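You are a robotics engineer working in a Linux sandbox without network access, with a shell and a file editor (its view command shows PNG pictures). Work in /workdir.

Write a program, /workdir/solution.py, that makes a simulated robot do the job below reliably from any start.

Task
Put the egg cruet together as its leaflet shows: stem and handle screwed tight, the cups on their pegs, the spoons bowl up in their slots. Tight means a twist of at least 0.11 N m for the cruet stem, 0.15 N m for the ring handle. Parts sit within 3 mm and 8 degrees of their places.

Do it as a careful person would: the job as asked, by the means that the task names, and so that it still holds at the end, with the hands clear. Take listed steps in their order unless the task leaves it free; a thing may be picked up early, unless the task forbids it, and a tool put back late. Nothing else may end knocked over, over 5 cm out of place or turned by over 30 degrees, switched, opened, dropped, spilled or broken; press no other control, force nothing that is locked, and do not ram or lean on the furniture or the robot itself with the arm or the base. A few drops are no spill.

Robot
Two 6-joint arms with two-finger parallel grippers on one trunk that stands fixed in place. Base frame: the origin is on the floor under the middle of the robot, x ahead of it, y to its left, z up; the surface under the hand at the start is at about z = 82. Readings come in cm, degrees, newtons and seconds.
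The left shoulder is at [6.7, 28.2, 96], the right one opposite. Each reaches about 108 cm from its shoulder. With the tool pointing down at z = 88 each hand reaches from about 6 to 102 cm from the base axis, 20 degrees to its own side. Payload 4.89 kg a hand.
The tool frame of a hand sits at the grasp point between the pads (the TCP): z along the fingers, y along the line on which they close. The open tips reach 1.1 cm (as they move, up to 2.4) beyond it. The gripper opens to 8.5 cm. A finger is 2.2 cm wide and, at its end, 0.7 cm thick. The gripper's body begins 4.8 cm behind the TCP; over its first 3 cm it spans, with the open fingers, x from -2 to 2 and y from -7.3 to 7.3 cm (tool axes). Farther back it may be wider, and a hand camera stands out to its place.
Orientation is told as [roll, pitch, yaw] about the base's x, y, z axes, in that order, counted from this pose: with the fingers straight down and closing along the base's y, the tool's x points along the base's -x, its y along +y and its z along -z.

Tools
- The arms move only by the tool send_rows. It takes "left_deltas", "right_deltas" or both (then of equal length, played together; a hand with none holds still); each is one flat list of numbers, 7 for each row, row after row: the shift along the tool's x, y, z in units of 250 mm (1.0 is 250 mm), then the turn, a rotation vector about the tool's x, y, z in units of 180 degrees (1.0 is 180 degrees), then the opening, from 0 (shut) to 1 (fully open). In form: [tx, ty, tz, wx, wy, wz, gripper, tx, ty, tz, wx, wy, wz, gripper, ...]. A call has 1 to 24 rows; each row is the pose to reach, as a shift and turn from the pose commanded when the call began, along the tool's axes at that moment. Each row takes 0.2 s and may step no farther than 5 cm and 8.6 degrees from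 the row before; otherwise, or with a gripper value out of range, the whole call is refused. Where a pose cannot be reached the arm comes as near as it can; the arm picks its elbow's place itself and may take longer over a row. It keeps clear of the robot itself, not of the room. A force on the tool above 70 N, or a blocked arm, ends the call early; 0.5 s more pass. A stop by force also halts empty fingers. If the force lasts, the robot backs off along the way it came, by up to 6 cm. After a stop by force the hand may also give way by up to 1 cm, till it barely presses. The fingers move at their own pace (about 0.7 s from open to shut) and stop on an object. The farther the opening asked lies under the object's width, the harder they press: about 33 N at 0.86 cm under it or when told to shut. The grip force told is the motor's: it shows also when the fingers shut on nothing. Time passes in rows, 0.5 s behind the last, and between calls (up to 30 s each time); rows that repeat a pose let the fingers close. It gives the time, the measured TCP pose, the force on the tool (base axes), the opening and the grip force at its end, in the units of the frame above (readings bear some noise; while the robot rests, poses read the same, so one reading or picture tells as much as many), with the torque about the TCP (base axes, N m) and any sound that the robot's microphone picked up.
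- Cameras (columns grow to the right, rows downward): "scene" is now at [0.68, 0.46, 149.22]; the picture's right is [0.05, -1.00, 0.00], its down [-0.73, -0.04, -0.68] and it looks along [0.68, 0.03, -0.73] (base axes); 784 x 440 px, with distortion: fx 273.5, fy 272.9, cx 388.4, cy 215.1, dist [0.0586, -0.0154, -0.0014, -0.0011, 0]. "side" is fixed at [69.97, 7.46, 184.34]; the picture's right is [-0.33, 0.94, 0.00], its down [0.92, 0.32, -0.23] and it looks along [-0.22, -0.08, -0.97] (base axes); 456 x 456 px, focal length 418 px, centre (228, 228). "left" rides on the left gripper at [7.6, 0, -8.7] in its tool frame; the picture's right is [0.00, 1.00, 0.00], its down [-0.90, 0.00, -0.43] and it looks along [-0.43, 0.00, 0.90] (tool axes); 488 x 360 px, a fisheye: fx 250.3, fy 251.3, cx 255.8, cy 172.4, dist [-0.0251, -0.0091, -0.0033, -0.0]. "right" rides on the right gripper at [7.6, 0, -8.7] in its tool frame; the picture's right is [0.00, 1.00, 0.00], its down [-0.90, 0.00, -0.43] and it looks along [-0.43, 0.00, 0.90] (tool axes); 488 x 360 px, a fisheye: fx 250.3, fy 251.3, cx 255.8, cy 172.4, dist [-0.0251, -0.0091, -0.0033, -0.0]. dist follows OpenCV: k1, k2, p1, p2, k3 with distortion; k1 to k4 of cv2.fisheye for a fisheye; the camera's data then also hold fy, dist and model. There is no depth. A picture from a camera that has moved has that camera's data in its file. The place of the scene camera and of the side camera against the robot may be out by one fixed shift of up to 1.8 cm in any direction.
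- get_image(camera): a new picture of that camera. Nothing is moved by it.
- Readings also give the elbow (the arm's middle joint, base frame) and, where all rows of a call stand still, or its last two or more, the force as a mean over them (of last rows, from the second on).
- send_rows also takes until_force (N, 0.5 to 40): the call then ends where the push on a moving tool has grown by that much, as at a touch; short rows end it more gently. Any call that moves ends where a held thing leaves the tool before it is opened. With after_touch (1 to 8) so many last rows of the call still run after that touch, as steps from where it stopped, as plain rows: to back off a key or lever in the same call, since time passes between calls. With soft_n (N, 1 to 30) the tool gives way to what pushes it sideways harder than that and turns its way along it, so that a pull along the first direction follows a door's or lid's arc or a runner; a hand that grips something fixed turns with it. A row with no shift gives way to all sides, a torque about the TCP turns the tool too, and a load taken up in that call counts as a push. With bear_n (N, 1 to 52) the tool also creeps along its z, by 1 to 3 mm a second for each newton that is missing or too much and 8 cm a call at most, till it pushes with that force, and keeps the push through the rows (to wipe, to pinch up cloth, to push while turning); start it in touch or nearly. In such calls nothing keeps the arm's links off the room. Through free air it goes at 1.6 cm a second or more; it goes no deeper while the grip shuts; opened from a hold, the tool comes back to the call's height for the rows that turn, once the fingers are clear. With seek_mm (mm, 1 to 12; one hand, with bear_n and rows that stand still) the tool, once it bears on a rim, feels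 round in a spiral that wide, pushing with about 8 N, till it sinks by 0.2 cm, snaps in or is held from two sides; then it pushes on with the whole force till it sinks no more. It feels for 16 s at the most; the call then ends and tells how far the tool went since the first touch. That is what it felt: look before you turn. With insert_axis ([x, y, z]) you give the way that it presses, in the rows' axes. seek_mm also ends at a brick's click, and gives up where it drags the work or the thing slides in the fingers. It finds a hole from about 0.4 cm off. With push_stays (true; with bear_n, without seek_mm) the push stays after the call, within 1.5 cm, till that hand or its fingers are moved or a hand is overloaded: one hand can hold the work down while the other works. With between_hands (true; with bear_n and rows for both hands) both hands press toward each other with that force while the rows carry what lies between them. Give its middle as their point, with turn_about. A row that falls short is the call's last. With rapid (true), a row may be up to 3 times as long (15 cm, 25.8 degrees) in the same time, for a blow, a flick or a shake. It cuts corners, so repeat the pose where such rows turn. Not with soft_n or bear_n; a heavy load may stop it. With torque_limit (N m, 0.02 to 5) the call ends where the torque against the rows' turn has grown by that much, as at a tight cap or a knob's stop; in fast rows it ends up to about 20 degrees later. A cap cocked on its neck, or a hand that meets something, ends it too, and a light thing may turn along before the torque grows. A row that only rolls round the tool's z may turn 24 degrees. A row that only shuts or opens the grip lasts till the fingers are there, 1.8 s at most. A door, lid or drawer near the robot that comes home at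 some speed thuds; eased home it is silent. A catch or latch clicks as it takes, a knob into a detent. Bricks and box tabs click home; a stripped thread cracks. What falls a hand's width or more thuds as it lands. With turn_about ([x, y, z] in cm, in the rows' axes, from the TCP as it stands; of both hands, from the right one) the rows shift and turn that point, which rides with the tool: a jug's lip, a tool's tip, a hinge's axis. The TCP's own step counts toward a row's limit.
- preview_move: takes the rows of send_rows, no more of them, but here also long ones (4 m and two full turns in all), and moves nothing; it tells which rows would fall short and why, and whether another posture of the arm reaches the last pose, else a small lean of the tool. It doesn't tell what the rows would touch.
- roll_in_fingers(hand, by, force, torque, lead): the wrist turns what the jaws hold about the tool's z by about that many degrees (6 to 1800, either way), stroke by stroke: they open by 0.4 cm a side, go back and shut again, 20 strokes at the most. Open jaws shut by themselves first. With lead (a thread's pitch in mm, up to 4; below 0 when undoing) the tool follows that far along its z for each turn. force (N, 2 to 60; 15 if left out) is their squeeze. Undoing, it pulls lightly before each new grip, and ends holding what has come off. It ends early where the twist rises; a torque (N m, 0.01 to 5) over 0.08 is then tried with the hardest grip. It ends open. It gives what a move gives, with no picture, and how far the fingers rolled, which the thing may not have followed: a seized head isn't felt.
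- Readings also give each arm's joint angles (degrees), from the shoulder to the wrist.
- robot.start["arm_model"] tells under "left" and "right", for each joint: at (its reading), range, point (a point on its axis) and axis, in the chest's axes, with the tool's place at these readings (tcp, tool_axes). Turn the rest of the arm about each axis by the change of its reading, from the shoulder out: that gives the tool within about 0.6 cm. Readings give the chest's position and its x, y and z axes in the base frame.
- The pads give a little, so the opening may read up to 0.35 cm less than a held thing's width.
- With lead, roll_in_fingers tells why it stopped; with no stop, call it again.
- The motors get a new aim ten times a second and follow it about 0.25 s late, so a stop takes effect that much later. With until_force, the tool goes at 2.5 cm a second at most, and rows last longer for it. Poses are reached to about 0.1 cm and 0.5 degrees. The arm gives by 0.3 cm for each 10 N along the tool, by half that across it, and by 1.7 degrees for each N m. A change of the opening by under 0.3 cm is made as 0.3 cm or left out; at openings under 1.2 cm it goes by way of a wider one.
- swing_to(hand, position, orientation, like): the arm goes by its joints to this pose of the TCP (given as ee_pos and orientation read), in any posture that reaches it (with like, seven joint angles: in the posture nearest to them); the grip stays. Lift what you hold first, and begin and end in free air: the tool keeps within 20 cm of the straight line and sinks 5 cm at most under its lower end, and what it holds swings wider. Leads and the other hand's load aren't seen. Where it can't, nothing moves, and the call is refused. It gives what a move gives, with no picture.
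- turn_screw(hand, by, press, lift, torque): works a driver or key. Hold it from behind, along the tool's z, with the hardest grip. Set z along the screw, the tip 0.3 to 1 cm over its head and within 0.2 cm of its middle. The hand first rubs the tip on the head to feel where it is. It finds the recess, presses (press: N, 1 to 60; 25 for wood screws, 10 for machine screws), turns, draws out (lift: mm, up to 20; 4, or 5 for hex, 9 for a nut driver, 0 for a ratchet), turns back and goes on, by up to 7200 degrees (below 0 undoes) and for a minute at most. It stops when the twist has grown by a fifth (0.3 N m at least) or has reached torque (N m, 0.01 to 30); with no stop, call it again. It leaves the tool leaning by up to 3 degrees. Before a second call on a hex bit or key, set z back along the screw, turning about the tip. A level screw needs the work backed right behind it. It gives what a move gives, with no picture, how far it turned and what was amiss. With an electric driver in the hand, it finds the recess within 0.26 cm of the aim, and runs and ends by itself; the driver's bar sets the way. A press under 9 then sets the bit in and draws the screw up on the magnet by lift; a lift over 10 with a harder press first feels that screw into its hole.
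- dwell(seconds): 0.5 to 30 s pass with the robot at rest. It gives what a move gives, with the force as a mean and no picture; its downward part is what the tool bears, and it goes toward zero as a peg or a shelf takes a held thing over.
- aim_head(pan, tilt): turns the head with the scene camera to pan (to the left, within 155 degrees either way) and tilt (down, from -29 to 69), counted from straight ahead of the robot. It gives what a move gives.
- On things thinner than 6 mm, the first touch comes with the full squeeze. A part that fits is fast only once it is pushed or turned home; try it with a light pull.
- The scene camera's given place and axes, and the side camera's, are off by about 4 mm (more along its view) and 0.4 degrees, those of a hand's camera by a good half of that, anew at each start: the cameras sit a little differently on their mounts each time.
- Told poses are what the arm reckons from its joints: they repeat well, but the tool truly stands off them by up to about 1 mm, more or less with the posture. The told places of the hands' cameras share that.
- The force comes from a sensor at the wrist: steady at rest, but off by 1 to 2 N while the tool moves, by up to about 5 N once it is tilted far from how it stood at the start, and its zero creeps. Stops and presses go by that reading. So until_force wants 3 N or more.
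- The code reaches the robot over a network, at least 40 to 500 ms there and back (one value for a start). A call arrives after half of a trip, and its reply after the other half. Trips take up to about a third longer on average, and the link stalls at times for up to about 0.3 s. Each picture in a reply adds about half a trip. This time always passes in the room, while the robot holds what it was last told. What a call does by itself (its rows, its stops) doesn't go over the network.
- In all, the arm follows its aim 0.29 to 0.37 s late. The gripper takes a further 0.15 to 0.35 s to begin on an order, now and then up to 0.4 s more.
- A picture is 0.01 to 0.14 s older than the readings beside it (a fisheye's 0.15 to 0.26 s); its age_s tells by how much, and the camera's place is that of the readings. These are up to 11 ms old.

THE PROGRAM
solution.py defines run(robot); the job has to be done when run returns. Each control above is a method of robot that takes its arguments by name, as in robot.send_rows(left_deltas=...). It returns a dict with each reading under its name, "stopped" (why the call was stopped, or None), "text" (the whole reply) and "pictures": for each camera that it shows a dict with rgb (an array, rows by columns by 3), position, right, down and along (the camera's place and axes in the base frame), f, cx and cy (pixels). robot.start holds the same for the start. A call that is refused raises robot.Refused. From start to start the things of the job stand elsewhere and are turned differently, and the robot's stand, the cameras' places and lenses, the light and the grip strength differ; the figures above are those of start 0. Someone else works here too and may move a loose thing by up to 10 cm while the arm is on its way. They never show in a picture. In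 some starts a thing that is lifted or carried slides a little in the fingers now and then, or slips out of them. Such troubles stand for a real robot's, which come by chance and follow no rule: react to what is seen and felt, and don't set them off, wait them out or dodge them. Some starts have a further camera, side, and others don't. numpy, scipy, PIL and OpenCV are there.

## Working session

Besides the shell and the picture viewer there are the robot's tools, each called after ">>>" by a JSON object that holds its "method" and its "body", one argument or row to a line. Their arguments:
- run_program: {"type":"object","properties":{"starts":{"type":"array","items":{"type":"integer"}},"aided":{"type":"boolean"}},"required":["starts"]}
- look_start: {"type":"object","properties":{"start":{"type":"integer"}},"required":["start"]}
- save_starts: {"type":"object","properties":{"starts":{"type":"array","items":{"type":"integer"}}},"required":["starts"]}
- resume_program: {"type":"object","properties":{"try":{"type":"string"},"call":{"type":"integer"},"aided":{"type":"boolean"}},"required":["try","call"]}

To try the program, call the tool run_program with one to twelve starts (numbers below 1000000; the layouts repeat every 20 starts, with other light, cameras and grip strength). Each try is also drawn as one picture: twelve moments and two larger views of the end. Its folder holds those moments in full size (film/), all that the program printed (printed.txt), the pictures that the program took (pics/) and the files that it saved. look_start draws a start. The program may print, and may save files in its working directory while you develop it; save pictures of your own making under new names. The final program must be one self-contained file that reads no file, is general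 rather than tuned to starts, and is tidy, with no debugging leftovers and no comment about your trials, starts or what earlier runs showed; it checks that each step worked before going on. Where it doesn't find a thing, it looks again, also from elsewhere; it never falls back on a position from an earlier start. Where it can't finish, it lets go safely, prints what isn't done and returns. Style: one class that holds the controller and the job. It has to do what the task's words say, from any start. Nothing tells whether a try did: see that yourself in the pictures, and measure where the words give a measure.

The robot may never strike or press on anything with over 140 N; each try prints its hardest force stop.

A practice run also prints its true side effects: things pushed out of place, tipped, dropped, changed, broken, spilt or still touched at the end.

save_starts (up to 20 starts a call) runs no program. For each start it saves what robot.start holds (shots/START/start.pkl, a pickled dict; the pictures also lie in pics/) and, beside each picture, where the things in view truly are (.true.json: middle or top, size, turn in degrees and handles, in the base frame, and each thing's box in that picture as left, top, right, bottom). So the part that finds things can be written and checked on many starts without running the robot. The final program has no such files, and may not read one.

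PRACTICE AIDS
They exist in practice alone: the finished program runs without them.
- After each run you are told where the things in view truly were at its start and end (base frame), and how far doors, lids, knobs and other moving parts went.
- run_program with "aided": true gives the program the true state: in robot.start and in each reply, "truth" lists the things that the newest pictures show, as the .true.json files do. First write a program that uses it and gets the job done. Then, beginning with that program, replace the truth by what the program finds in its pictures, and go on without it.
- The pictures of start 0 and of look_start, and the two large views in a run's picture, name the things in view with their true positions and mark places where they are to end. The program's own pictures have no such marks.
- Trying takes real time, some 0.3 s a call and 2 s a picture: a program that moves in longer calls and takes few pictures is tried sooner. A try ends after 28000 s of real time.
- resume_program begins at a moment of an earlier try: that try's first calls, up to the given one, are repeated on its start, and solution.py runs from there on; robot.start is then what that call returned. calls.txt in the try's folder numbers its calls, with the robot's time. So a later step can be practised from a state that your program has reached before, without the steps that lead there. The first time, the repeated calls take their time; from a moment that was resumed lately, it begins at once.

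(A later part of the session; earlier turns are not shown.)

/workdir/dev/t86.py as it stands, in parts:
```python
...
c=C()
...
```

>>> {"method": "run_program", "body": {
  "starts": [212,213,214,215,216,217,218,219,220,221,222,223],
  "aided": false
}}

```text
start 212: the program ran to its end; ended at 918 s after 435 calls; force stops 0; side effects: none; picture: runs/026_start212/film.png
truly, at the start (base frame, cm): plated egg cup middle [67.3, -19.9, 85.6], turned 101.0 degrees; plated egg cup middle [66.9, -41.3, 84.6], turned -92.0 degrees; plated egg cup middle [75.1, -33.7, 85.6], turned -81.0 degrees; plated egg cup middle [74.6, -24.9, 85.6], turned -168.0 degrees; plated egg cup middle [68.1, -27.1, 85.6], turned -81.0 degrees; plated egg cup middle [69.2, -34.6, 85.6], turned -81.0 degrees; slotted spoon plate middle [60.5, 15.3, 83.7], turned -85.0 degrees; gilt collar middle [62.9, 27.0, 83.6], turned -134.0 degrees; egg spoon middle [67.5, 34.3, 88.6], turned -85.0 degrees; egg spoon middle [67.9, 30.3, 88.6], turned -85.0 degrees; egg spoon middle [68.3, 26.3, 88.6], turned -85.0 degrees; egg spoon middle [68.6, 22.3, 88.6], turned -85.0 degrees; egg spoon middle [69.0, 18.3, 88.6], turned -85.0 degrees; egg spoon middle [69.4, 14.3, 88.6], turned -85.0 degrees; cruet stem middle [58.0, 34.4, 88.6], turned -85.0 degrees; ring handle middle [57.3, 25.4, 83.6], turned -50.0 degrees
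truly, at the end (base frame, cm): plated egg cup middle [61.8, 0.0, 86.0], turned 106.0 degrees; plated egg cup middle [73.6, 1.0, 86.0], turned -68.0 degrees; plated egg cup middle [67.4, 3.9, 86.0], turned -31.0 degrees; plated egg cup middle [62.5, -6.8, 86.0], turned -148.0 degrees; plated egg cup middle [68.6, -9.6, 86.0], turned -91.0 degrees; plated egg cup middle [74.2, -5.7, 86.0], turned -91.0 degrees; slotted spoon plate middle [68.0, -2.9, 92.9], turned -22.0 degrees; gilt collar middle [68.0, -2.8, 94.4], turned -85.0 degrees; egg spoon middle [70.4, -6.0, 91.0], turned 38.0 degrees; egg spoon middle [71.9, -2.4, 91.0], turned 98.0 degrees; egg spoon middle [69.5, 0.7, 91.0], turned 158.0 degrees; egg spoon middle [66.5, -6.5, 91.0], turned -22.0 degrees; egg spoon middle [64.2, -3.4, 91.0], turned -82.0 degrees; egg spoon middle [65.6, 0.1, 91.0], turned -142.0 degrees; cruet stem middle [68.0, -2.9, 90.4], turned -109.0 degrees; ring handle middle [68.0, -2.9, 98.0], turned -47.0 degrees
The cruet is put together.

start 213: the program ran to its end; ended at 1044 s after 486 calls; force stops 0; side effects: none; picture: runs/026_start213/film.png
truly, at the start (base frame, cm): plated egg cup middle [72.8, -26.3, 85.6], turned -91.0 degrees; plated egg cup middle [72.6, -33.9, 85.6], turned -91.0 degrees; plated egg cup middle [72.4, -41.5, 85.6], turned -91.0 degrees; plated egg cup middle [58.9, -26.9, 83.9], turned 57.0 degrees; plated egg cup middle [66.6, -33.7, 85.6], turned -91.0 degrees; plated egg cup middle [65.6, -48.2, 84.6], turned 174.0 degrees; slotted spoon plate middle [62.1, 9.6, 83.7], turned -89.0 degrees; gilt collar middle [62.2, 20.2, 83.6], turned -149.0 degrees; egg spoon middle [70.8, 27.9, 88.6], turned -89.0 degrees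; egg spoon middle [70.8, 23.9, 88.6], turned -89.0 degrees; egg spoon middle [70.8, 19.9, 88.6], turned -89.0 degrees; egg spoon middle [70.9, 15.9, 88.6], turned -89.0 degrees; egg spoon middle [70.9, 11.9, 88.6], turned -89.0 degrees; egg spoon middle [70.9, 7.9, 88.6], turned -89.0 degrees; cruet stem middle [61.3, 28.8, 88.6], turned -89.0 degrees; ring handle middle [66.2, 25.4, 83.6], turned -17.0 degrees
truly, at the end (base frame, cm): plated egg cup middle [62.4, -12.5, 86.0], turned -77.0 degrees; plated egg cup middle [62.5, -5.7, 86.0], turned -138.0 degrees; plated egg cup middle [68.5, -2.4, 86.0], turned -31.0 degrees; plated egg cup middle [74.3, -6.0, 86.0], turned -58.0 degrees; plated egg cup middle [68.2, -16.1, 86.0], turned -138.0 degrees; plated egg cup middle [74.2, -12.8, 86.0], turned -180.0 degrees; slotted spoon plate middle [68.4, -9.3, 92.9], turned -91.0 degrees; gilt collar middle [68.3, -9.3, 94.4], turned -173.0 degrees; egg spoon middle [72.2, -9.3, 91.0], turned 89.0 degrees; egg spoon middle [70.3, -12.6, 91.0], turned 30.0 degrees; egg spoon middle [70.3, -5.9, 91.0], turned 149.0 degrees; egg spoon middle [66.5, -5.9, 91.0], turned -151.0 degrees; egg spoon middle [66.4, -12.6, 91.0], turned -31.0 degrees; egg spoon middle [64.5, -9.3, 91.0], turned -91.0 degrees; cruet stem middle [68.3, -9.3, 90.4], turned -121.0 degrees; ring handle middle [68.3, -9.3, 98.0], turned 141.0 degrees
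Setback: stopped in row 4 (right hand): the held thing left the tool; the commanded pose is now the measured one
The cruet is put together.

start 214: the program ran to its end; ended at 1104 s after 484 calls; force stops 0; side effects: none; picture: runs/026_start214/film.png
truly, at the start (base frame, cm): plated egg cup middle [81.5, -24.4, 85.6], turned -95.0 degrees; plated egg cup middle [80.4, -29.9, 85.6], turned -99.0 degrees; plated egg cup middle [80.1, -39.5, 85.6], turned -95.0 degrees; plated egg cup middle [75.5, -23.8, 85.6], turned -95.0 degrees; plated egg cup middle [74.8, -31.4, 85.6], turned -95.0 degrees; plated egg cup middle [75.2, -45.4, 84.6], turned -71.0 degrees; slotted spoon plate middle [74.2, 12.1, 83.7], turned -95.0 degrees; gilt collar middle [81.5, 21.9, 83.6], turned -97.0 degrees; egg spoon middle [84.6, 29.4, 88.6], turned -95.0 degrees; egg spoon middle [84.2, 25.5, 88.6], turned -95.0 degrees; egg spoon middle [83.9, 21.5, 88.6], turned -95.0 degrees; egg spoon middle [83.5, 17.5, 88.6], turned -95.0 degrees; egg spoon middle [83.2, 13.5, 88.6], turned -95.0 degrees; egg spoon middle [82.8, 9.5, 88.6], turned -95.0 degrees; cruet stem middle [75.2, 31.3, 88.6], turned -95.0 degrees; ring handle middle [76.0, 20.9, 83.6], turned 50.0 degrees
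truly, at the end (base frame, cm): plated egg cup middle [77.4, -14.0, 86.0], turned -176.0 degrees; plated egg cup middle [72.6, -3.2, 86.0], turned -150.0 degrees; plated egg cup middle [78.7, -0.4, 86.0], turned -40.0 degrees; plated egg cup middle [71.9, -10.1, 86.0], turned -41.0 degrees; plated egg cup middle [83.6, -11.1, 86.0], turned -101.0 degrees; plated egg cup middle [84.2, -4.4, 86.0], turned -61.0 degrees; slotted spoon plate middle [78.1, -7.2, 92.9], turned -155.0 degrees; gilt collar middle [78.0, -7.1, 94.4], turned -133.0 degrees; egg spoon middle [76.5, -3.7, 91.0], turned -155.0 degrees; egg spoon middle [79.7, -10.7, 91.0], turned 24.0 degrees; egg spoon middle [80.3, -4.0, 91.0], turned 144.0 degrees; egg spoon middle [75.8, -10.3, 91.0], turned -36.0 degrees; egg spoon middle [81.9, -7.6, 91.0], turned 85.0 degrees; egg spoon middle [74.2, -6.8, 91.0], turned -96.0 degrees; cruet stem middle [78.0, -7.2, 90.4], turned -131.0 degrees; ring handle middle [78.0, -7.2, 98.0], turned -12.0 degrees
The cruet is put together.

start 215: the program ran to its end; ended at 1090 s after 492 calls; force stops 0; side effects: none; picture: runs/026_start215/film.png
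truly, at the start (base frame, cm): plated egg cup middle [85.8, -23.8, 85.6], turned -88.0 degrees; plated egg cup middle [86.1, -31.4, 85.6], turned -88.0 degrees; plated egg cup middle [86.4, -39.0, 85.6], turned -88.0 degrees; plated egg cup middle [73.2, -25.5, 83.9], turned 75.0 degrees; plated egg cup middle [79.4, -45.6, 84.6], turned -1.0 degrees; plated egg cup middle [80.6, -37.8, 85.6], turned -82.0 degrees; slotted spoon plate middle [73.7, 11.5, 83.7], turned -88.0 degrees; gilt collar middle [76.7, 25.8, 83.6], turned -160.0 degrees; egg spoon middle [81.8, 30.0, 88.6], turned -88.0 degrees; egg spoon middle [81.9, 26.0, 88.6], turned -88.0 degrees; egg spoon middle [82.1, 22.0, 88.6], turned -88.0 degrees; egg spoon middle [82.3, 18.0, 88.6], turned -88.0 degrees; egg spoon middle [82.4, 14.0, 88.6], turned -88.0 degrees; egg spoon middle [82.6, 10.0, 88.6], turned -88.0 degrees; cruet stem middle [72.2, 30.6, 88.6], turned -88.0 degrees; ring handle middle [72.7, 20.1, 85.8], turned -88.0 degrees
truly, at the end (base frame, cm): plated egg cup middle [74.6, -10.9, 86.0], turned -69.0 degrees; plated egg cup middle [74.2, -4.1, 86.0], turned -131.0 degrees; plated egg cup middle [80.0, -0.4, 86.0], turned -40.0 degrees; plated egg cup middle [86.0, -3.5, 86.0], turned -54.0 degrees; plated egg cup middle [86.3, -10.3, 86.0], turned 15.0 degrees; plated egg cup middle [80.6, -14.0, 86.0], turned -123.0 degrees; slotted spoon plate middle [80.3, -7.2, 92.9], turned -148.0 degrees; gilt collar middle [80.3, -7.2, 94.4], turned 172.0 degrees; egg spoon middle [78.3, -3.9, 91.0], turned -148.0 degrees; egg spoon middle [82.0, -3.9, 91.0], turned 152.0 degrees; egg spoon middle [82.4, -10.5, 91.0], turned 32.0 degrees; egg spoon middle [78.5, -10.6, 91.0],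 turned -28.0 degrees; egg spoon middle [76.5, -7.4, 91.0], turned -88.0 degrees; egg spoon middle [84.1, -7.1, 91.0], turned 92.0 degrees; cruet stem middle [80.3, -7.2, 90.4], turned -115.0 degrees; ring handle middle [80.3, -7.2, 98.0], turned -139.0 degrees
The cruet is put together.

start 216: the program ran to its end; ended at 1222 s after 495 calls; force stops 0; side effects: none; picture: runs/026_start216/film.png
truly, at the start (base frame, cm): plated egg cup middle [53.2, -61.5, 84.6], turned 113.0 degrees; plated egg cup middle [62.5, -47.8, 85.6], turned -93.0 degrees; plated egg cup middle [62.1, -55.4, 85.6], turned -93.0 degrees; plated egg cup middle [64.2, -40.2, 85.6], turned -147.0 degrees; plated egg cup middle [56.5, -47.4, 85.6], turned -93.0 degrees; plated egg cup middle [56.1, -55.0, 85.6], turned -93.0 degrees; slotted spoon plate middle [53.6, -4.3, 83.7], turned -96.0 degrees; gilt collar middle [60.0, 12.2, 83.6], turned -117.0 degrees; egg spoon middle [64.2, 13.0, 88.6], turned -96.0 degrees; egg spoon middle [63.8, 9.0, 88.6], turned -96.0 degrees; egg spoon middle [63.4, 5.0, 88.6], turned -96.0 degrees; egg spoon middle [63.0, 1.1, 88.6], turned -96.0 degrees; egg spoon middle [62.6, -2.9, 88.6], turned -96.0 degrees; egg spoon middle [62.2, -6.9, 88.6], turned -96.0 degrees; cruet stem middle [54.8, 14.9, 88.6], turned -96.0 degrees; ring handle middle [55.7, 3.7, 83.6], turned 29.0 degrees
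truly, at the end (base frame, cm): plated egg cup middle [65.3, -20.2, 86.0], turned 152.0 degrees; plated egg cup middle [53.6, -19.1, 86.0], turned -124.0 degrees; plated egg cup middle [64.8, -26.9, 86.0], turned -82.0 degrees; plated egg cup middle [53.0, -25.9, 86.0], turned -151.0 degrees; plated egg cup middle [58.6, -29.8, 86.0], turned -98.0 degrees; plated egg cup middle [59.7, -16.2, 86.0], turned -67.0 degrees; slotted spoon plate middle [59.2, -23.0, 92.9], turned -155.0 degrees; gilt collar middle [59.1, -22.9, 94.4], turned -106.0 degrees; egg spoon middle [62.9, -23.3, 91.0], turned 85.0 degrees; egg spoon middle [61.3, -19.8, 91.0], turned 145.0 degrees; egg spoon middle [60.8, -26.4, 91.0], turned 25.0 degrees; egg spoon middle [57.6, -19.6, 91.0], turned -154.0 degrees; egg spoon middle [57.0, -26.2, 91.0], turned -34.0 degrees; egg spoon middle [55.5, -22.7, 91.0], turned -95.0 degrees; cruet stem middle [59.1, -23.0, 90.4], turned -131.0 degrees; ring handle middle [59.1, -23.0, 98.0], turned -1.0 degrees
Setback: stopped in row 3 (right hand): the held thing left the tool; the commanded pose is now the measured one
The cruet is put together.

start 217: the program ran to its end; ended at 950 s after 446 calls; force stops 0; side effects: none; picture: runs/026_start217/film.png
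truly, at the start (base frame, cm): plated egg cup middle [75.4, -22.0, 85.6], turned -84.0 degrees; plated egg cup middle [76.2, -29.6, 85.6], turned -84.0 degrees; plated egg cup middle [72.3, -44.4, 84.6], turned -104.0 degrees; plated egg cup middle [69.4, -22.7, 85.6], turned -84.0 degrees; plated egg cup middle [68.4, -30.6, 85.6], turned -167.0 degrees; plated egg cup middle [71.0, -37.8, 85.6], turned -84.0 degrees; slotted spoon plate middle [59.6, 11.7, 83.7], turned -83.0 degrees; gilt collar middle [60.3, 26.8, 83.6], turned -61.0 degrees; egg spoon middle [66.0, 30.9, 88.6], turned -83.0 degrees; egg spoon middle [66.6, 26.9, 88.6], turned -83.0 degrees; egg spoon middle [67.1, 22.9, 88.6], turned -83.0 degrees; egg spoon middle [67.6, 19.0, 88.6], turned -83.0 degrees; egg spoon middle [68.1, 15.0, 88.6], turned -83.0 degrees; egg spoon middle [68.6, 11.0, 88.6], turned -83.0 degrees; cruet stem middle [56.5, 30.6, 88.6], turned -83.0 degrees; ring handle middle [57.8, 20.2, 85.8], turned -83.0 degrees
truly, at the end (base frame, cm): plated egg cup middle [63.5, -9.6, 86.0], turned -49.0 degrees; plated egg cup middle [62.9, -2.9, 86.0], turned -123.0 degrees; plated egg cup middle [74.5, -1.8, 86.0], turned -84.0 degrees; plated egg cup middle [69.7, -12.5, 86.0], turned -154.0 degrees; plated egg cup middle [68.4, 1.1, 86.0], turned -96.0 degrees; plated egg cup middle [75.2, -8.5, 86.0], turned -48.0 degrees; slotted spoon plate middle [69.0, -5.7, 92.9], turned -145.0 degrees; gilt collar middle [69.0, -5.6, 94.4], turned -68.0 degrees; egg spoon middle [71.2, -8.9, 91.0], turned 35.0 degrees; egg spoon middle [72.9, -5.4, 91.0], turned 95.0 degrees; egg spoon middle [70.7, -2.2, 91.0], turned 155.0 degrees; egg spoon middle [66.8, -2.5, 91.0], turned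 -145.0 degrees; egg spoon middle [67.3, -9.1, 91.0], turned -25.0 degrees; egg spoon middle [65.1, -6.0, 91.0], turned -86.0 degrees; cruet stem middle [69.0, -5.7, 90.4], turned -107.0 degrees; ring handle middle [69.0, -5.7, 98.0], turned -122.0 degrees
The cruet is put together.

start 218: the program ran to its end; ended at 1135 s after 471 calls; force stops 0; side effects: none; picture: runs/026_start218/film.png
truly, at the start (base frame, cm): plated egg cup middle [61.6, -34.2, 85.6], turned -94.0 degrees; plated egg cup middle [61.2, -41.7, 85.6], turned -94.0 degrees; plated egg cup middle [60.7, -49.3, 85.6], turned -94.0 degrees; plated egg cup middle [55.7, -33.8, 85.6], turned -94.0 degrees; plated egg cup middle [55.2, -41.4, 85.6], turned -94.0 degrees; plated egg cup middle [50.8, -55.1, 83.9], turned -34.0 degrees; slotted spoon plate middle [54.5, 4.4, 83.7], turned -175.0 degrees; gilt collar middle [58.2, 13.3, 83.6], turned 130.0 degrees; egg spoon middle [62.6, 20.2, 88.6], turned -92.0 degrees; egg spoon middle [62.4, 16.2, 88.6], turned -92.0 degrees; egg spoon middle [62.3, 12.2, 88.6], turned -92.0 degrees; egg spoon middle [62.1, 8.2, 88.6], turned -92.0 degrees; egg spoon middle [61.9, 4.2, 88.6], turned -92.0 degrees; egg spoon middle [61.8, 0.2, 88.6], turned -92.0 degrees; cruet stem middle [53.1, 21.6, 88.6], turned -92.0 degrees; ring handle middle [58.2, 21.1, 83.6], turned -41.0 degrees
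truly, at the end (base frame, cm): plated egg cup middle [52.3, -13.0, 86.0], turned -111.0 degrees; plated egg cup middle [58.4, -9.9, 86.0], turned -81.0 degrees; plated egg cup middle [63.8, -20.3, 86.0], turned -81.0 degrees; plated egg cup middle [52.1, -19.8, 86.0], turned -36.0 degrees; plated egg cup middle [57.8, -23.5, 86.0], turned -125.0 degrees; plated egg cup middle [64.1, -13.5, 86.0], turned 15.0 degrees; slotted spoon plate middle [58.0, -16.6, 92.9], turned 148.0 degrees; gilt collar middle [58.1, -16.7, 94.4], turned 142.0 degrees; egg spoon middle [61.9, -16.8, 91.0], turned 88.0 degrees; egg spoon middle [60.1, -13.3, 91.0], turned 147.0 degrees; egg spoon middle [59.8, -20.0, 91.0], turned 27.0 degrees; egg spoon middle [56.3, -13.2, 91.0], turned -153.0 degrees; egg spoon middle [56.0, -19.8, 91.0], turned -33.0 degrees; egg spoon middle [54.2, -16.5, 91.0], turned -93.0 degrees; cruet stem middle [58.0, -16.7, 90.4], turned -125.0 degrees; ring handle middle [58.0, -16.7, 98.0], turned 48.0 degrees
The cruet is put together.

start 219: the program ran to its end; ended at 993 s after 474 calls; force stops 0; side effects: none; picture: runs/026_start219/film.png
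truly, at the start (base frame, cm): plated egg cup middle [73.9, -17.6, 85.6], turned -84.0 degrees; plated egg cup middle [74.7, -25.2, 85.6], turned -84.0 degrees; plated egg cup middle [75.5, -32.7, 85.6], turned -84.0 degrees; plated egg cup middle [66.5, -22.9, 85.6], turned 58.0 degrees; plated egg cup middle [69.0, -29.6, 85.6], turned -108.0 degrees; plated egg cup middle [72.7, -39.7, 84.6], turned 41.0 degrees; slotted spoon plate middle [59.1, 17.1, 83.7], turned -85.0 degrees; gilt collar middle [59.8, 25.7, 83.6], turned -47.0 degrees; egg spoon middle [66.2, 36.0, 88.6], turned -85.0 degrees; egg spoon middle [66.6, 32.0, 88.6], turned -85.0 degrees; egg spoon middle [66.9, 28.1, 88.6], turned -85.0 degrees; egg spoon middle [67.3, 24.1, 88.6], turned -85.0 degrees; egg spoon middle [67.7, 20.1, 88.6], turned -85.0 degrees; egg spoon middle [68.0, 16.1, 88.6], turned -85.0 degrees; cruet stem middle [56.6, 36.1, 88.6], turned -85.0 degrees; ring handle middle [61.9, 30.8, 83.6], turned 61.0 degrees
truly, at the end (base frame, cm): plated egg cup middle [61.8, -5.4, 86.0], turned -137.0 degrees; plated egg cup middle [61.1, 1.4, 86.0], turned -123.0 degrees; plated egg cup middle [73.5, -4.2, 86.0], turned -95.0 degrees; plated egg cup middle [68.0, -8.2, 86.0], turned 48.0 degrees; plated egg cup middle [66.7, 5.4, 86.0], turned -57.0 degrees; plated egg cup middle [72.8, 2.6, 86.0], turned 63.0 degrees; slotted spoon plate middle [67.3, -1.4, 92.9], turned -24.0 degrees; gilt collar middle [67.2, -1.3, 94.4], turned -36.0 degrees; egg spoon middle [71.2, -1.0, 91.0], turned 96.0 degrees; egg spoon middle [69.5, -4.5, 91.0], turned 36.0 degrees; egg spoon middle [68.9, 2.2, 91.0], turned 156.0 degrees; egg spoon middle [65.7, -4.8, 91.0], turned -24.0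 degrees; egg spoon middle [63.5, -1.7, 91.0], turned -84.0 degrees; egg spoon middle [65.1, 1.8, 91.0], turned -144.0 degrees; cruet stem middle [67.3, -1.4, 90.4], turned -124.0 degrees; ring handle middle [67.3, -1.4, 98.0], turned 46.0 degrees
Setback: the cup is not where it was
The cruet is put together.

start 220: the program ran to its end; ended at 938 s after 445 calls; force stops 0; side effects: none; picture: runs/026_start220/film.png
truly, at the start (base frame, cm): plated egg cup middle [66.6, -19.1, 85.6], turned -89.0 degrees; plated egg cup middle [66.7, -26.7, 85.6], turned -89.0 degrees; plated egg cup middle [63.1, -40.5, 84.6], turned -68.0 degrees; plated egg cup middle [60.6, -19.2, 85.6], turned -89.0 degrees; plated egg cup middle [66.3, -32.8, 85.6], turned 174.0 degrees; plated egg cup middle [60.8, -34.4, 85.6], turned -89.0 degrees; slotted spoon plate middle [54.9, 15.3, 83.7], turned -84.0 degrees; gilt collar middle [57.9, 33.5, 83.6], turned 67.0 degrees; egg spoon middle [61.8, 34.3, 88.6], turned -84.0 degrees; egg spoon middle [62.2, 30.3, 88.6], turned -84.0 degrees; egg spoon middle [62.6, 26.4, 88.6], turned -84.0 degrees; egg spoon middle [63.0, 22.4, 88.6], turned -84.0 degrees; egg spoon middle [63.4, 18.4, 88.6], turned -84.0 degrees; egg spoon middle [63.8, 14.4, 88.6], turned -84.0 degrees; cruet stem middle [52.2, 34.4, 88.6], turned -84.0 degrees; ring handle middle [58.4, 24.6, 83.6], turned -85.0 degrees
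truly, at the end (base frame, cm): plated egg cup middle [55.6, 1.0, 86.0], turned -103.0 degrees; plated egg cup middle [61.6, -9.2, 86.0], turned -164.0 degrees; plated egg cup middle [67.3, 1.1, 86.0], turned -52.0 degrees; plated egg cup middle [55.7, -5.8, 86.0], turned -61.0 degrees; plated egg cup middle [67.5, -5.7, 86.0], turned 175.0 degrees; plated egg cup middle [61.5, 4.5, 86.0], turned -16.0 degrees; slotted spoon plate middle [61.6, -2.4, 92.9], turned -91.0 degrees; gilt collar middle [61.4, -2.3, 94.4], turned 72.0 degrees; egg spoon middle [65.4, -2.5, 91.0], turned 89.0 degrees; egg spoon middle [63.5, -5.7, 91.0], turned 29.0 degrees; egg spoon middle [63.6, 1.0, 91.0], turned 149.0 degrees; egg spoon middle [59.6, -5.6, 91.0], turned -31.0 degrees; egg spoon middle [57.8, -2.3, 91.0], turned -91.0 degrees; egg spoon middle [59.7, 1.0, 91.0], turned -151.0 degrees; cruet stem middle [61.5, -2.4, 90.4], turned -113.0 degrees; ring handle middle [61.5, -2.4, 98.0], turned 131.0 degrees
The cruet is put together.

start 221: the program ran to its end; ended at 1045 s after 461 calls; force stops 0; side effects: none; picture: runs/026_start221/film.png
truly, at the start (base frame, cm): plated egg cup middle [71.9, -38.7, 85.6], turned 90.0 degrees; plated egg cup middle [69.5, -45.7, 85.6], turned -91.0 degrees; plated egg cup middle [68.6, -59.6, 84.6], turned 158.0 degrees; plated egg cup middle [56.3, -42.3, 83.9], turned -96.0 degrees; plated egg cup middle [61.4, -59.7, 84.6], turned 118.0 degrees; plated egg cup middle [57.2, -49.3, 83.9], turned 93.0 degrees; slotted spoon plate middle [57.1, -2.6, 83.7], turned -81.0 degrees; gilt collar middle [63.0, 14.3, 83.6], turned 90.0 degrees; egg spoon middle [68.8, 15.4, 88.6], turned -94.0 degrees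; egg spoon middle [68.5, 11.4, 88.6], turned -94.0 degrees; egg spoon middle [68.2, 7.4, 88.6], turned -94.0 degrees; egg spoon middle [67.9, 3.4, 88.6], turned -94.0 degrees; egg spoon middle [67.7, -0.6, 88.6], turned -94.0 degrees; egg spoon middle [67.4, -4.5, 88.6], turned -94.0 degrees; cruet stem middle [59.3, 17.1, 88.6], turned -94.0 degrees; ring handle middle [60.3, 10.2, 83.6], turned -17.0 degrees
truly, at the end (base frame, cm): plated egg cup middle [59.3, -24.3, 86.0], turned 59.0 degrees; plated egg cup middle [59.5, -17.5, 86.0], turned -120.0 degrees; plated egg cup middle [65.2, -27.9, 86.0], turned 126.0 degrees; plated egg cup middle [71.2, -24.6, 86.0], turned 173.0 degrees; plated egg cup middle [65.5, -14.3, 86.0], turned -170.0 degrees; plated egg cup middle [71.3, -17.8, 86.0], turned -8.0 degrees; slotted spoon plate middle [65.4, -21.1, 92.9], turned -152.0 degrees; gilt collar middle [65.4, -21.1, 94.4], turned 88.0 degrees; egg spoon middle [69.2, -21.2, 91.0], turned 88.0 degrees; egg spoon middle [67.5, -17.9, 91.0], turned 147.0 degrees; egg spoon middle [67.2, -24.5, 91.0], turned 28.0 degrees; egg spoon middle [63.6, -17.6, 91.0], turned -152.0 degrees; egg spoon middle [63.3, -24.4, 91.0], turned -32.0 degrees; egg spoon middle [61.6, -20.9, 91.0], turned -92.0 degrees; cruet stem middle [65.3, -21.1, 90.4], turned -125.0 degrees; ring handle middle [65.3, -21.1, 98.0], turned -7.0 degrees
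The cruet is put together.

start 222: the program ran to its end; ended at 984 s after 418 calls; force stops 0; side effects: none; picture: runs/026_start222/film.png
truly, at the start (base frame, cm): plated egg cup middle [73.7, -29.8, 85.6], turned -86.0 degrees; plated egg cup middle [74.3, -37.3, 85.6], turned -86.0 degrees; plated egg cup middle [68.4, -52.2, 84.6], turned -164.0 degrees; plated egg cup middle [67.8, -30.2, 85.6], turned -86.0 degrees; plated egg cup middle [67.5, -38.1, 85.6], turned 87.0 degrees; plated egg cup middle [62.5, -47.6, 83.9], turned -56.0 degrees; slotted spoon plate middle [61.7, 3.4, 83.7], turned 177.0 degrees; gilt collar middle [59.8, 18.9, 83.6], turned 143.0 degrees; egg spoon middle [66.5, 23.7, 88.6], turned -82.0 degrees; egg spoon middle [67.1, 19.7, 88.6], turned -82.0 degrees; egg spoon middle [67.6, 15.7, 88.6], turned -82.0 degrees; egg spoon middle [68.1, 11.8, 88.6], turned -82.0 degrees; egg spoon middle [68.7, 7.8, 88.6], turned -82.0 degrees; egg spoon middle [69.2, 3.9, 88.6], turned -82.0 degrees; cruet stem middle [57.0, 23.4, 88.6], turned -82.0 degrees; ring handle middle [58.4, 13.0, 85.8], turned -82.0 degrees
truly, at the end (base frame, cm): plated egg cup middle [62.1, -17.0, 86.0], turned -82.0 degrees; plated egg cup middle [68.3, -20.0, 86.0], turned -127.0 degrees; plated egg cup middle [73.9, -16.2, 86.0], turned -141.0 degrees; plated egg cup middle [61.7, -10.2, 86.0], turned -81.0 degrees; plated egg cup middle [67.3, -6.4, 86.0], turned 151.0 degrees; plated egg cup middle [73.4, -9.4, 86.0], turned -73.0 degrees; slotted spoon plate middle [67.7, -13.2, 92.9], turned 153.0 degrees; gilt collar middle [67.8, -13.2, 94.4], turned 161.0 degrees; egg spoon middle [71.6, -12.9, 91.0], turned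 93.0 degrees; egg spoon middle [69.9, -16.5, 91.0], turned 33.0 degrees; egg spoon middle [69.4, -9.8, 91.0], turned 152.0 degrees; egg spoon middle [65.6, -10.0, 91.0], turned -147.0 degrees; egg spoon middle [66.0, -16.7, 91.0], turned -27.0 degrees; egg spoon middle [63.9, -13.4, 91.0], turned -87.0 degrees; cruet stem middle [67.7, -13.3, 90.4], turned -112.0 degrees; ring handle middle [67.7, -13.3, 98.0], turned -81.0 degrees
The cruet is put together.

start 223: the program ran to its end; ended at 1126 s after 541 calls; force stops 0; side effects: none; picture: runs/026_start223/film.png
truly, at the start (base frame, cm): plated egg cup middle [70.0, -44.9, 83.9], turned -71.0 degrees; plated egg cup middle [64.2, -50.6, 85.6], turned -94.0 degrees; plated egg cup middle [58.0, -56.9, 85.6], turned -60.0 degrees; plated egg cup middle [53.2, -44.2, 83.9], turned -76.0 degrees; plated egg cup middle [58.3, -50.2, 85.6], turned -94.0 degrees; plated egg cup middle [56.0, -64.7, 84.6], turned 158.0 degrees; slotted spoon plate middle [57.0, -8.4, 83.7], turned -153.0 degrees; gilt collar middle [63.1, 1.1, 83.6], turned -121.0 degrees; egg spoon middle [69.9, 9.3, 88.6], turned -96.0 degrees; egg spoon middle [69.4, 5.3, 88.6], turned -96.0 degrees; egg spoon middle [69.0, 1.4, 88.6], turned -96.0 degrees; egg spoon middle [68.5, -2.6, 88.6], turned -96.0 degrees; egg spoon middle [68.1, -6.6, 88.6], turned -96.0 degrees; egg spoon middle [67.7, -10.6, 88.6], turned -96.0 degrees; cruet stem middle [60.5, 11.3, 88.6], turned -96.0 degrees; ring handle middle [61.0, 5.3, 83.6], turned 5.0 degrees
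truly, at the end (base frame, cm): plated egg cup middle [69.2, -24.5, 86.0], turned -42.0 degrees; plated egg cup middle [57.5, -23.1, 86.0], turned -123.0 degrees; plated egg cup middle [62.2, -34.0, 86.0], turned -83.0 degrees; plated egg cup middle [68.4, -31.2, 86.0], turned -78.0 degrees; plated egg cup middle [56.7, -29.9, 86.0], turned -55.0 degrees; plated egg cup middle [63.7, -20.4, 86.0], turned -119.0 degrees; slotted spoon plate middle [63.0, -27.2, 92.9], turned -156.0 degrees; gilt collar middle [62.9, -27.2, 94.4], turned -83.0 degrees; egg spoon middle [66.8, -27.6, 91.0], turned 83.0 degrees; egg spoon middle [65.2, -24.1, 91.0], turned 143.0 degrees; egg spoon middle [64.6, -30.7, 91.0], turned 23.0 degrees; egg spoon middle [61.4, -23.7, 91.0], turned -156.0 degrees; egg spoon middle [60.7, -30.3, 91.0], turned -37.0 degrees; egg spoon middle [59.2, -26.7, 91.0], turned -97.0 degrees; cruet stem middle [62.9, -27.2, 90.4], turned -123.0 degrees; ring handle middle [62.9, -27.2, 98.0], turned -9.0 degrees
Setback: stopped in row 4 (right hand): the held thing left the tool; the commanded pose is now the measured one
The cruet is put together.
```

```bash
cd /workdir/dev; cat clean.py t74.py; cd ../runs; ls 026_start213 | head; ls 026_start213/pics | head -5; head -5 026_start213/calls.txt; grep -c . 026_start213/calls.txt; grep -n -i -E "stop|left the" 026_start2{13,16,23}/calls.txt | head
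```

```text
"""views from the pics of a clean run"""
from off import *
import json
exec(open("/workdir/dev/p5_arm.py").read()+open("/workdir/dev/p6_job.py").read())
def pic(run,n):
    f=glob.glob(f'/workdir/runs/{run}/pics/{n:03d}_[lr]*.json'); f=f[0]; d=json.load(open(f)); d['rgb']=cv2.imread(f[:-4]+'png')[...,::-1].copy(); return os.path.basename(f)[:-5].split('_')[1],d
_m={}
def mounts(run,hand):
    if (run,hand) not in _m:
        d=json.load(open(f'/workdir/runs/{run}/pics/000_{hand}.json')); d['rgb']=cv2.imread(f'/workdir/runs/{run}/pics/000_{hand}.png')[...,::-1].copy(); v=make_view(d)
        told=(CAMERA+TOLD,DOWN.T@v.axes); best=None
        for f in sorted(glob.glob(f'/workdir/runs/{run}/pics/0[0-4]?_{hand}.png'))[1:6]:
            v=make_view(pic(run,int(os.path.basename(f)[:3]))[1]); m,s=calibrate_mount(moved(v,*told))
            if best is None or s>best[1]: best=m,s
            if s>.7: break
        _m[run,hand]=told,best[0]
    return _m[run,hand]
TOLD=np.zeros(3)
def cv_(run,n,width=1.97):
    hand,d=pic(run,n); v=make_view(d); told,m=mounts(run,hand); tool=compose((v.position,v.axes),inverse(told))
    v=masked(moved(v,*compose(tool,(m.position,m.axes))),open_area(m,width)); v.tool=tool; v.hand=hand; v.n=n; return v
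import glob,json,os,numpy as np,sys,pickle
out={}
for d in sorted(glob.glob('/workdir/runs/%s_*'%sys.argv[1])):
    P=[(int(os.path.basename(f).split('_')[0]),json.load(open(f))) for f in glob.glob(d+'/pics/*_[lr]*.json') if 'true' not in f]; P.sort(key=lambda p:p[0])
    seq=[]; last=None
    for n,p in P:
        if n<300 or n>900: continue
        A=np.array([p['right'],p['down'],p['along']]).T; A0=np.array([[0,1,0],[-0.9028,0,-0.4301],[-0.4301,0,0.9028]]).T; R=A@A0.T; t=np.array(p['position'])-R@[7.6,0,-8.7]
        if last is not None and np.linalg.norm(t-last)<1.8 and t[2]>98: seq[-1].append(n)
        else: seq.append([n])
        last=t
    out[os.path.basename(d)]=[s for s in seq if len(s)>1]; print(os.path.basename(d),out[os.path.basename(d)])
pickle.dump(out,open('tries%s.pkl'%sys.argv[1],'wb'))
calls.txt
film
film.png
pics
printed.txt
solution.py
000_left.json
000_left.png
000_right.json
000_right.png
000_scene.json
1 0.1 s get_image
2 3.1 s send_rows
3 5.4 s send_rows
4 5.6 s get_image
5 8.3 s send_rows
486
```

View /workdir/runs/026_start216/film.png

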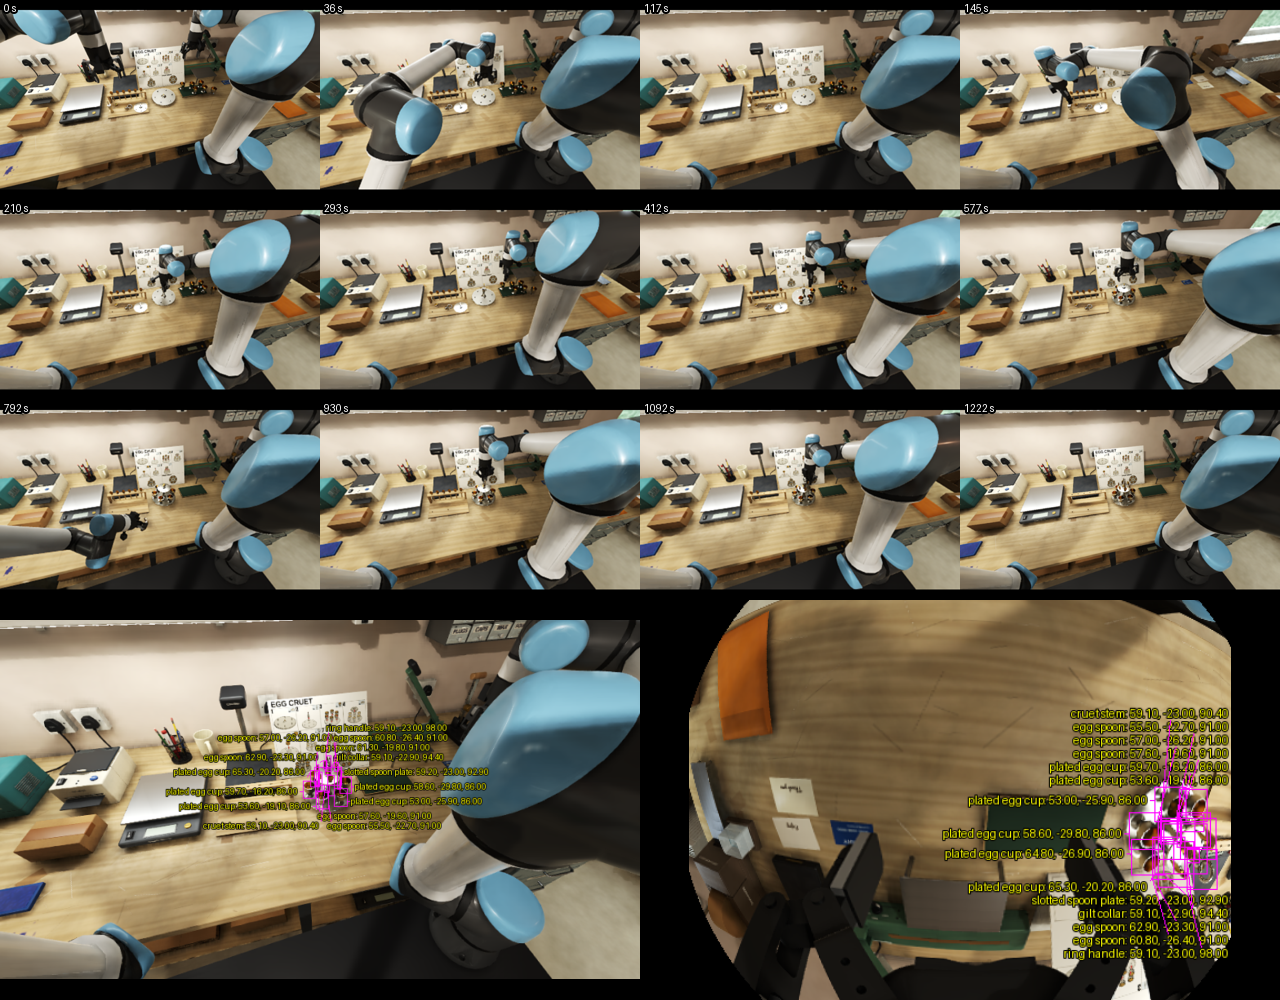

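```bash
cd /workdir/dev; python3 t74.py 026; cat > t87.py <<'E'
import glob,cv2,numpy as np,sys,os
run=sys.argv[1]; lo,hi=int(sys.argv[2]),int(sys.argv[3])
F=sorted((int(os.path.basename(f).split('_')[0]),f) for f in glob.glob(f'/workdir/runs/{run}/pics/*_[lr]*.png'))
ims=[]
for n,f in F:
    if lo<=n<=hi:
        im=cv2.resize(cv2.imread(f)[40:330,90:420],(150,132),interpolation=cv2.INTER_AREA); cv2.putText(im,str(n)+f.split('_')[-1][0],(2,12),0,.45,(255,0,255),1); ims.append(im)
while len(ims)%12: ims.append(ims[0]*0)
cv2.imwrite('/workdir/v/%s.png'%sys.argv[4],np.vstack([np.hstack(ims[i:i+12]) for i in range(0,len(ims),12)])); print(len(ims))
E
python3 t87.py 026_start213 60 330 a; python3 t87.py 026_start216 60 330 b; python3 t87.py 026_start223 60 330 c
```

```text
026_start212 [[460, 468]]
026_start213 [[365, 370]]
026_start214 [[510, 514, 520]]
026_start215 [[321, 326], [433, 437], [510, 515]]
026_start216 [[373, 378], [524, 529]]
026_start217 [[316, 321], [457, 464, 468]]
026_start218 [[332, 337], [469, 473, 477], [493, 500, 504]]
026_start219 [[343, 348], [449, 453, 460, 467]]
026_start220 []
026_start221 [[324, 330], [463, 467, 472]]
026_start222 [[300, 306]]
026_start223 [[408, 413], [541, 547, 554]]
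72
72
60
```

View /workdir/v/a.png

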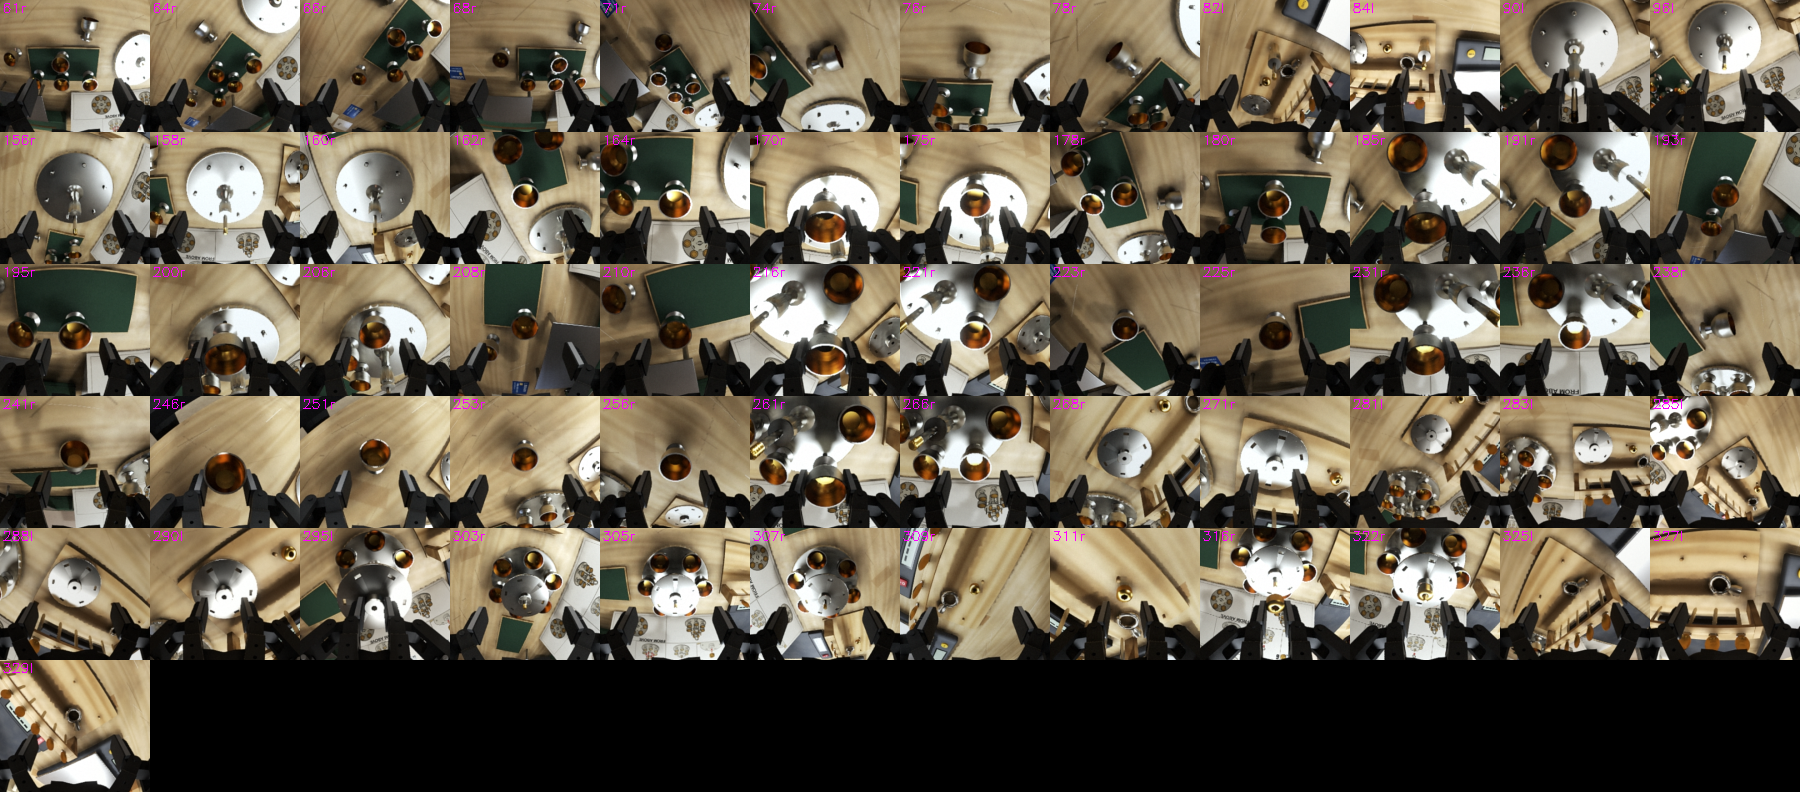

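View /workdir/v/b.png

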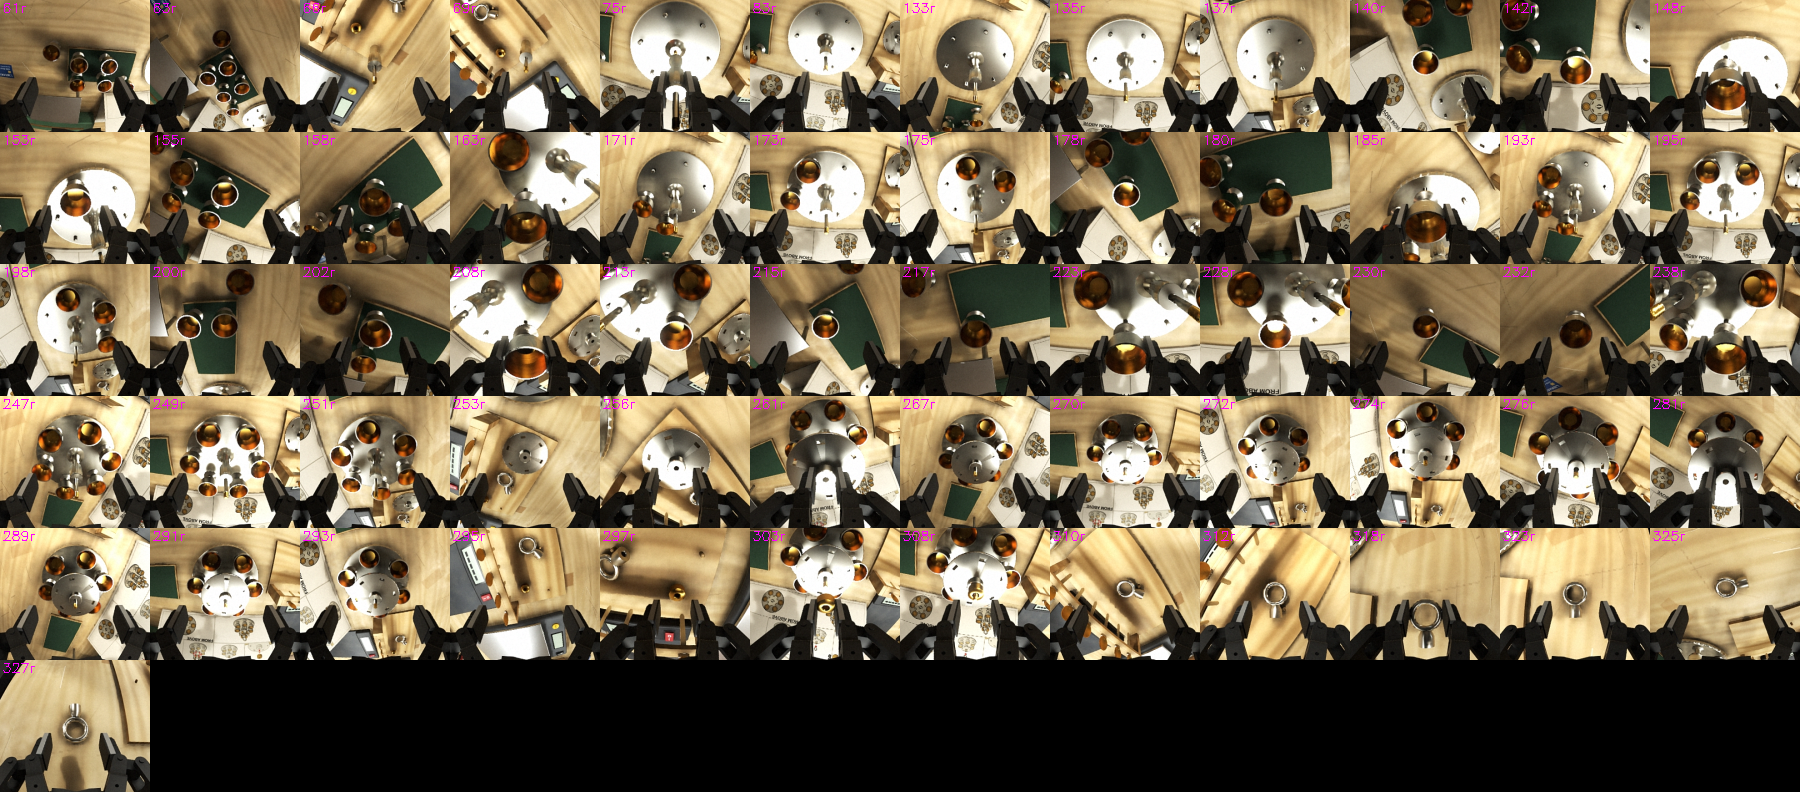

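View /workdir/v/c.png

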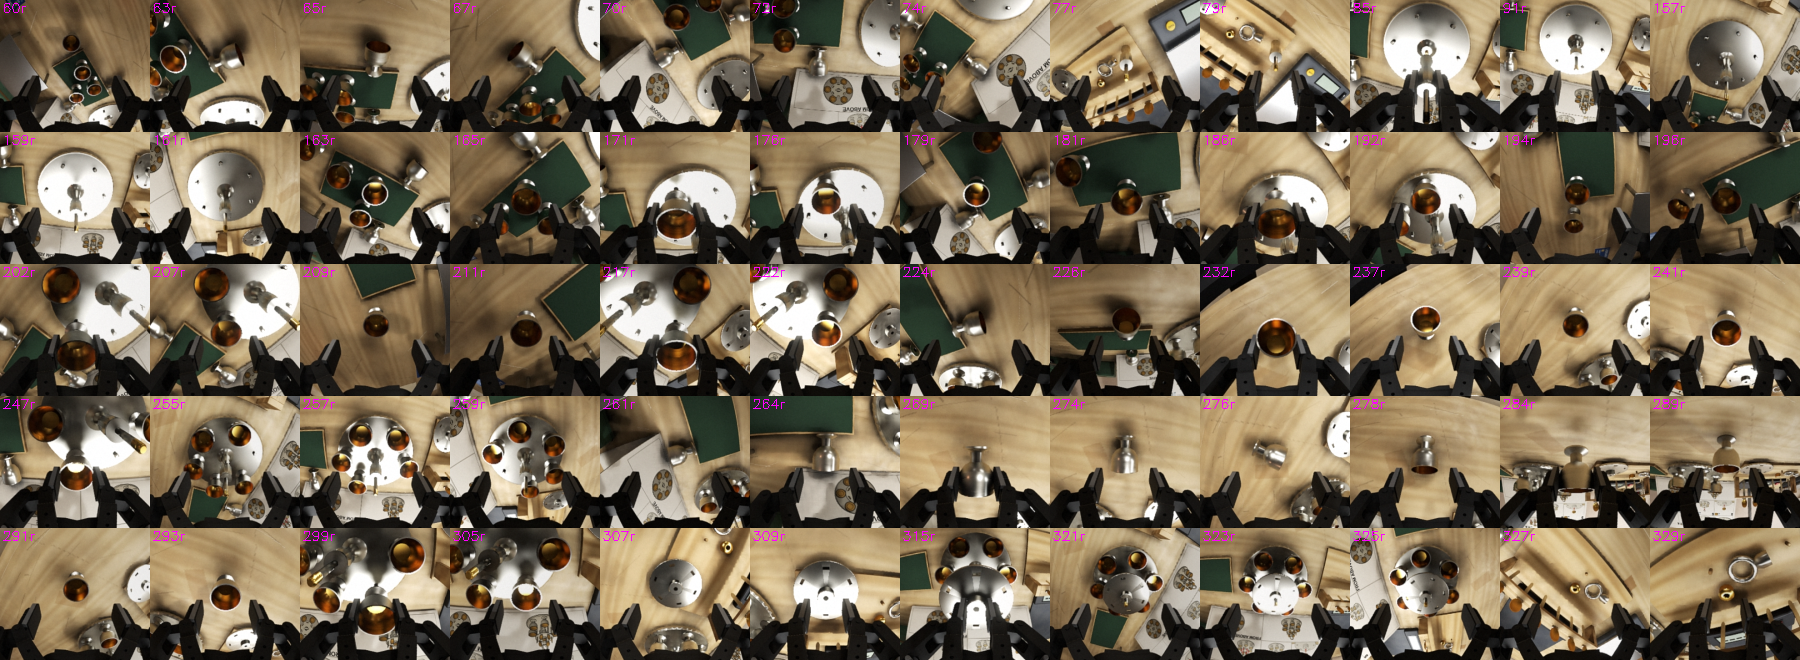

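```bash
cd /workdir/dev; python3 t87.py 026_start216 325 700 b; python3 t87.py 026_start223 325 700 c; python3 - <<'E'
import cv2,numpy as np
cv2.imwrite('/workdir/v/a.png',np.vstack([cv2.imread('/workdir/v/b.png'),cv2.imread('/workdir/v/c.png')]))
E
```

```text
60
72
```

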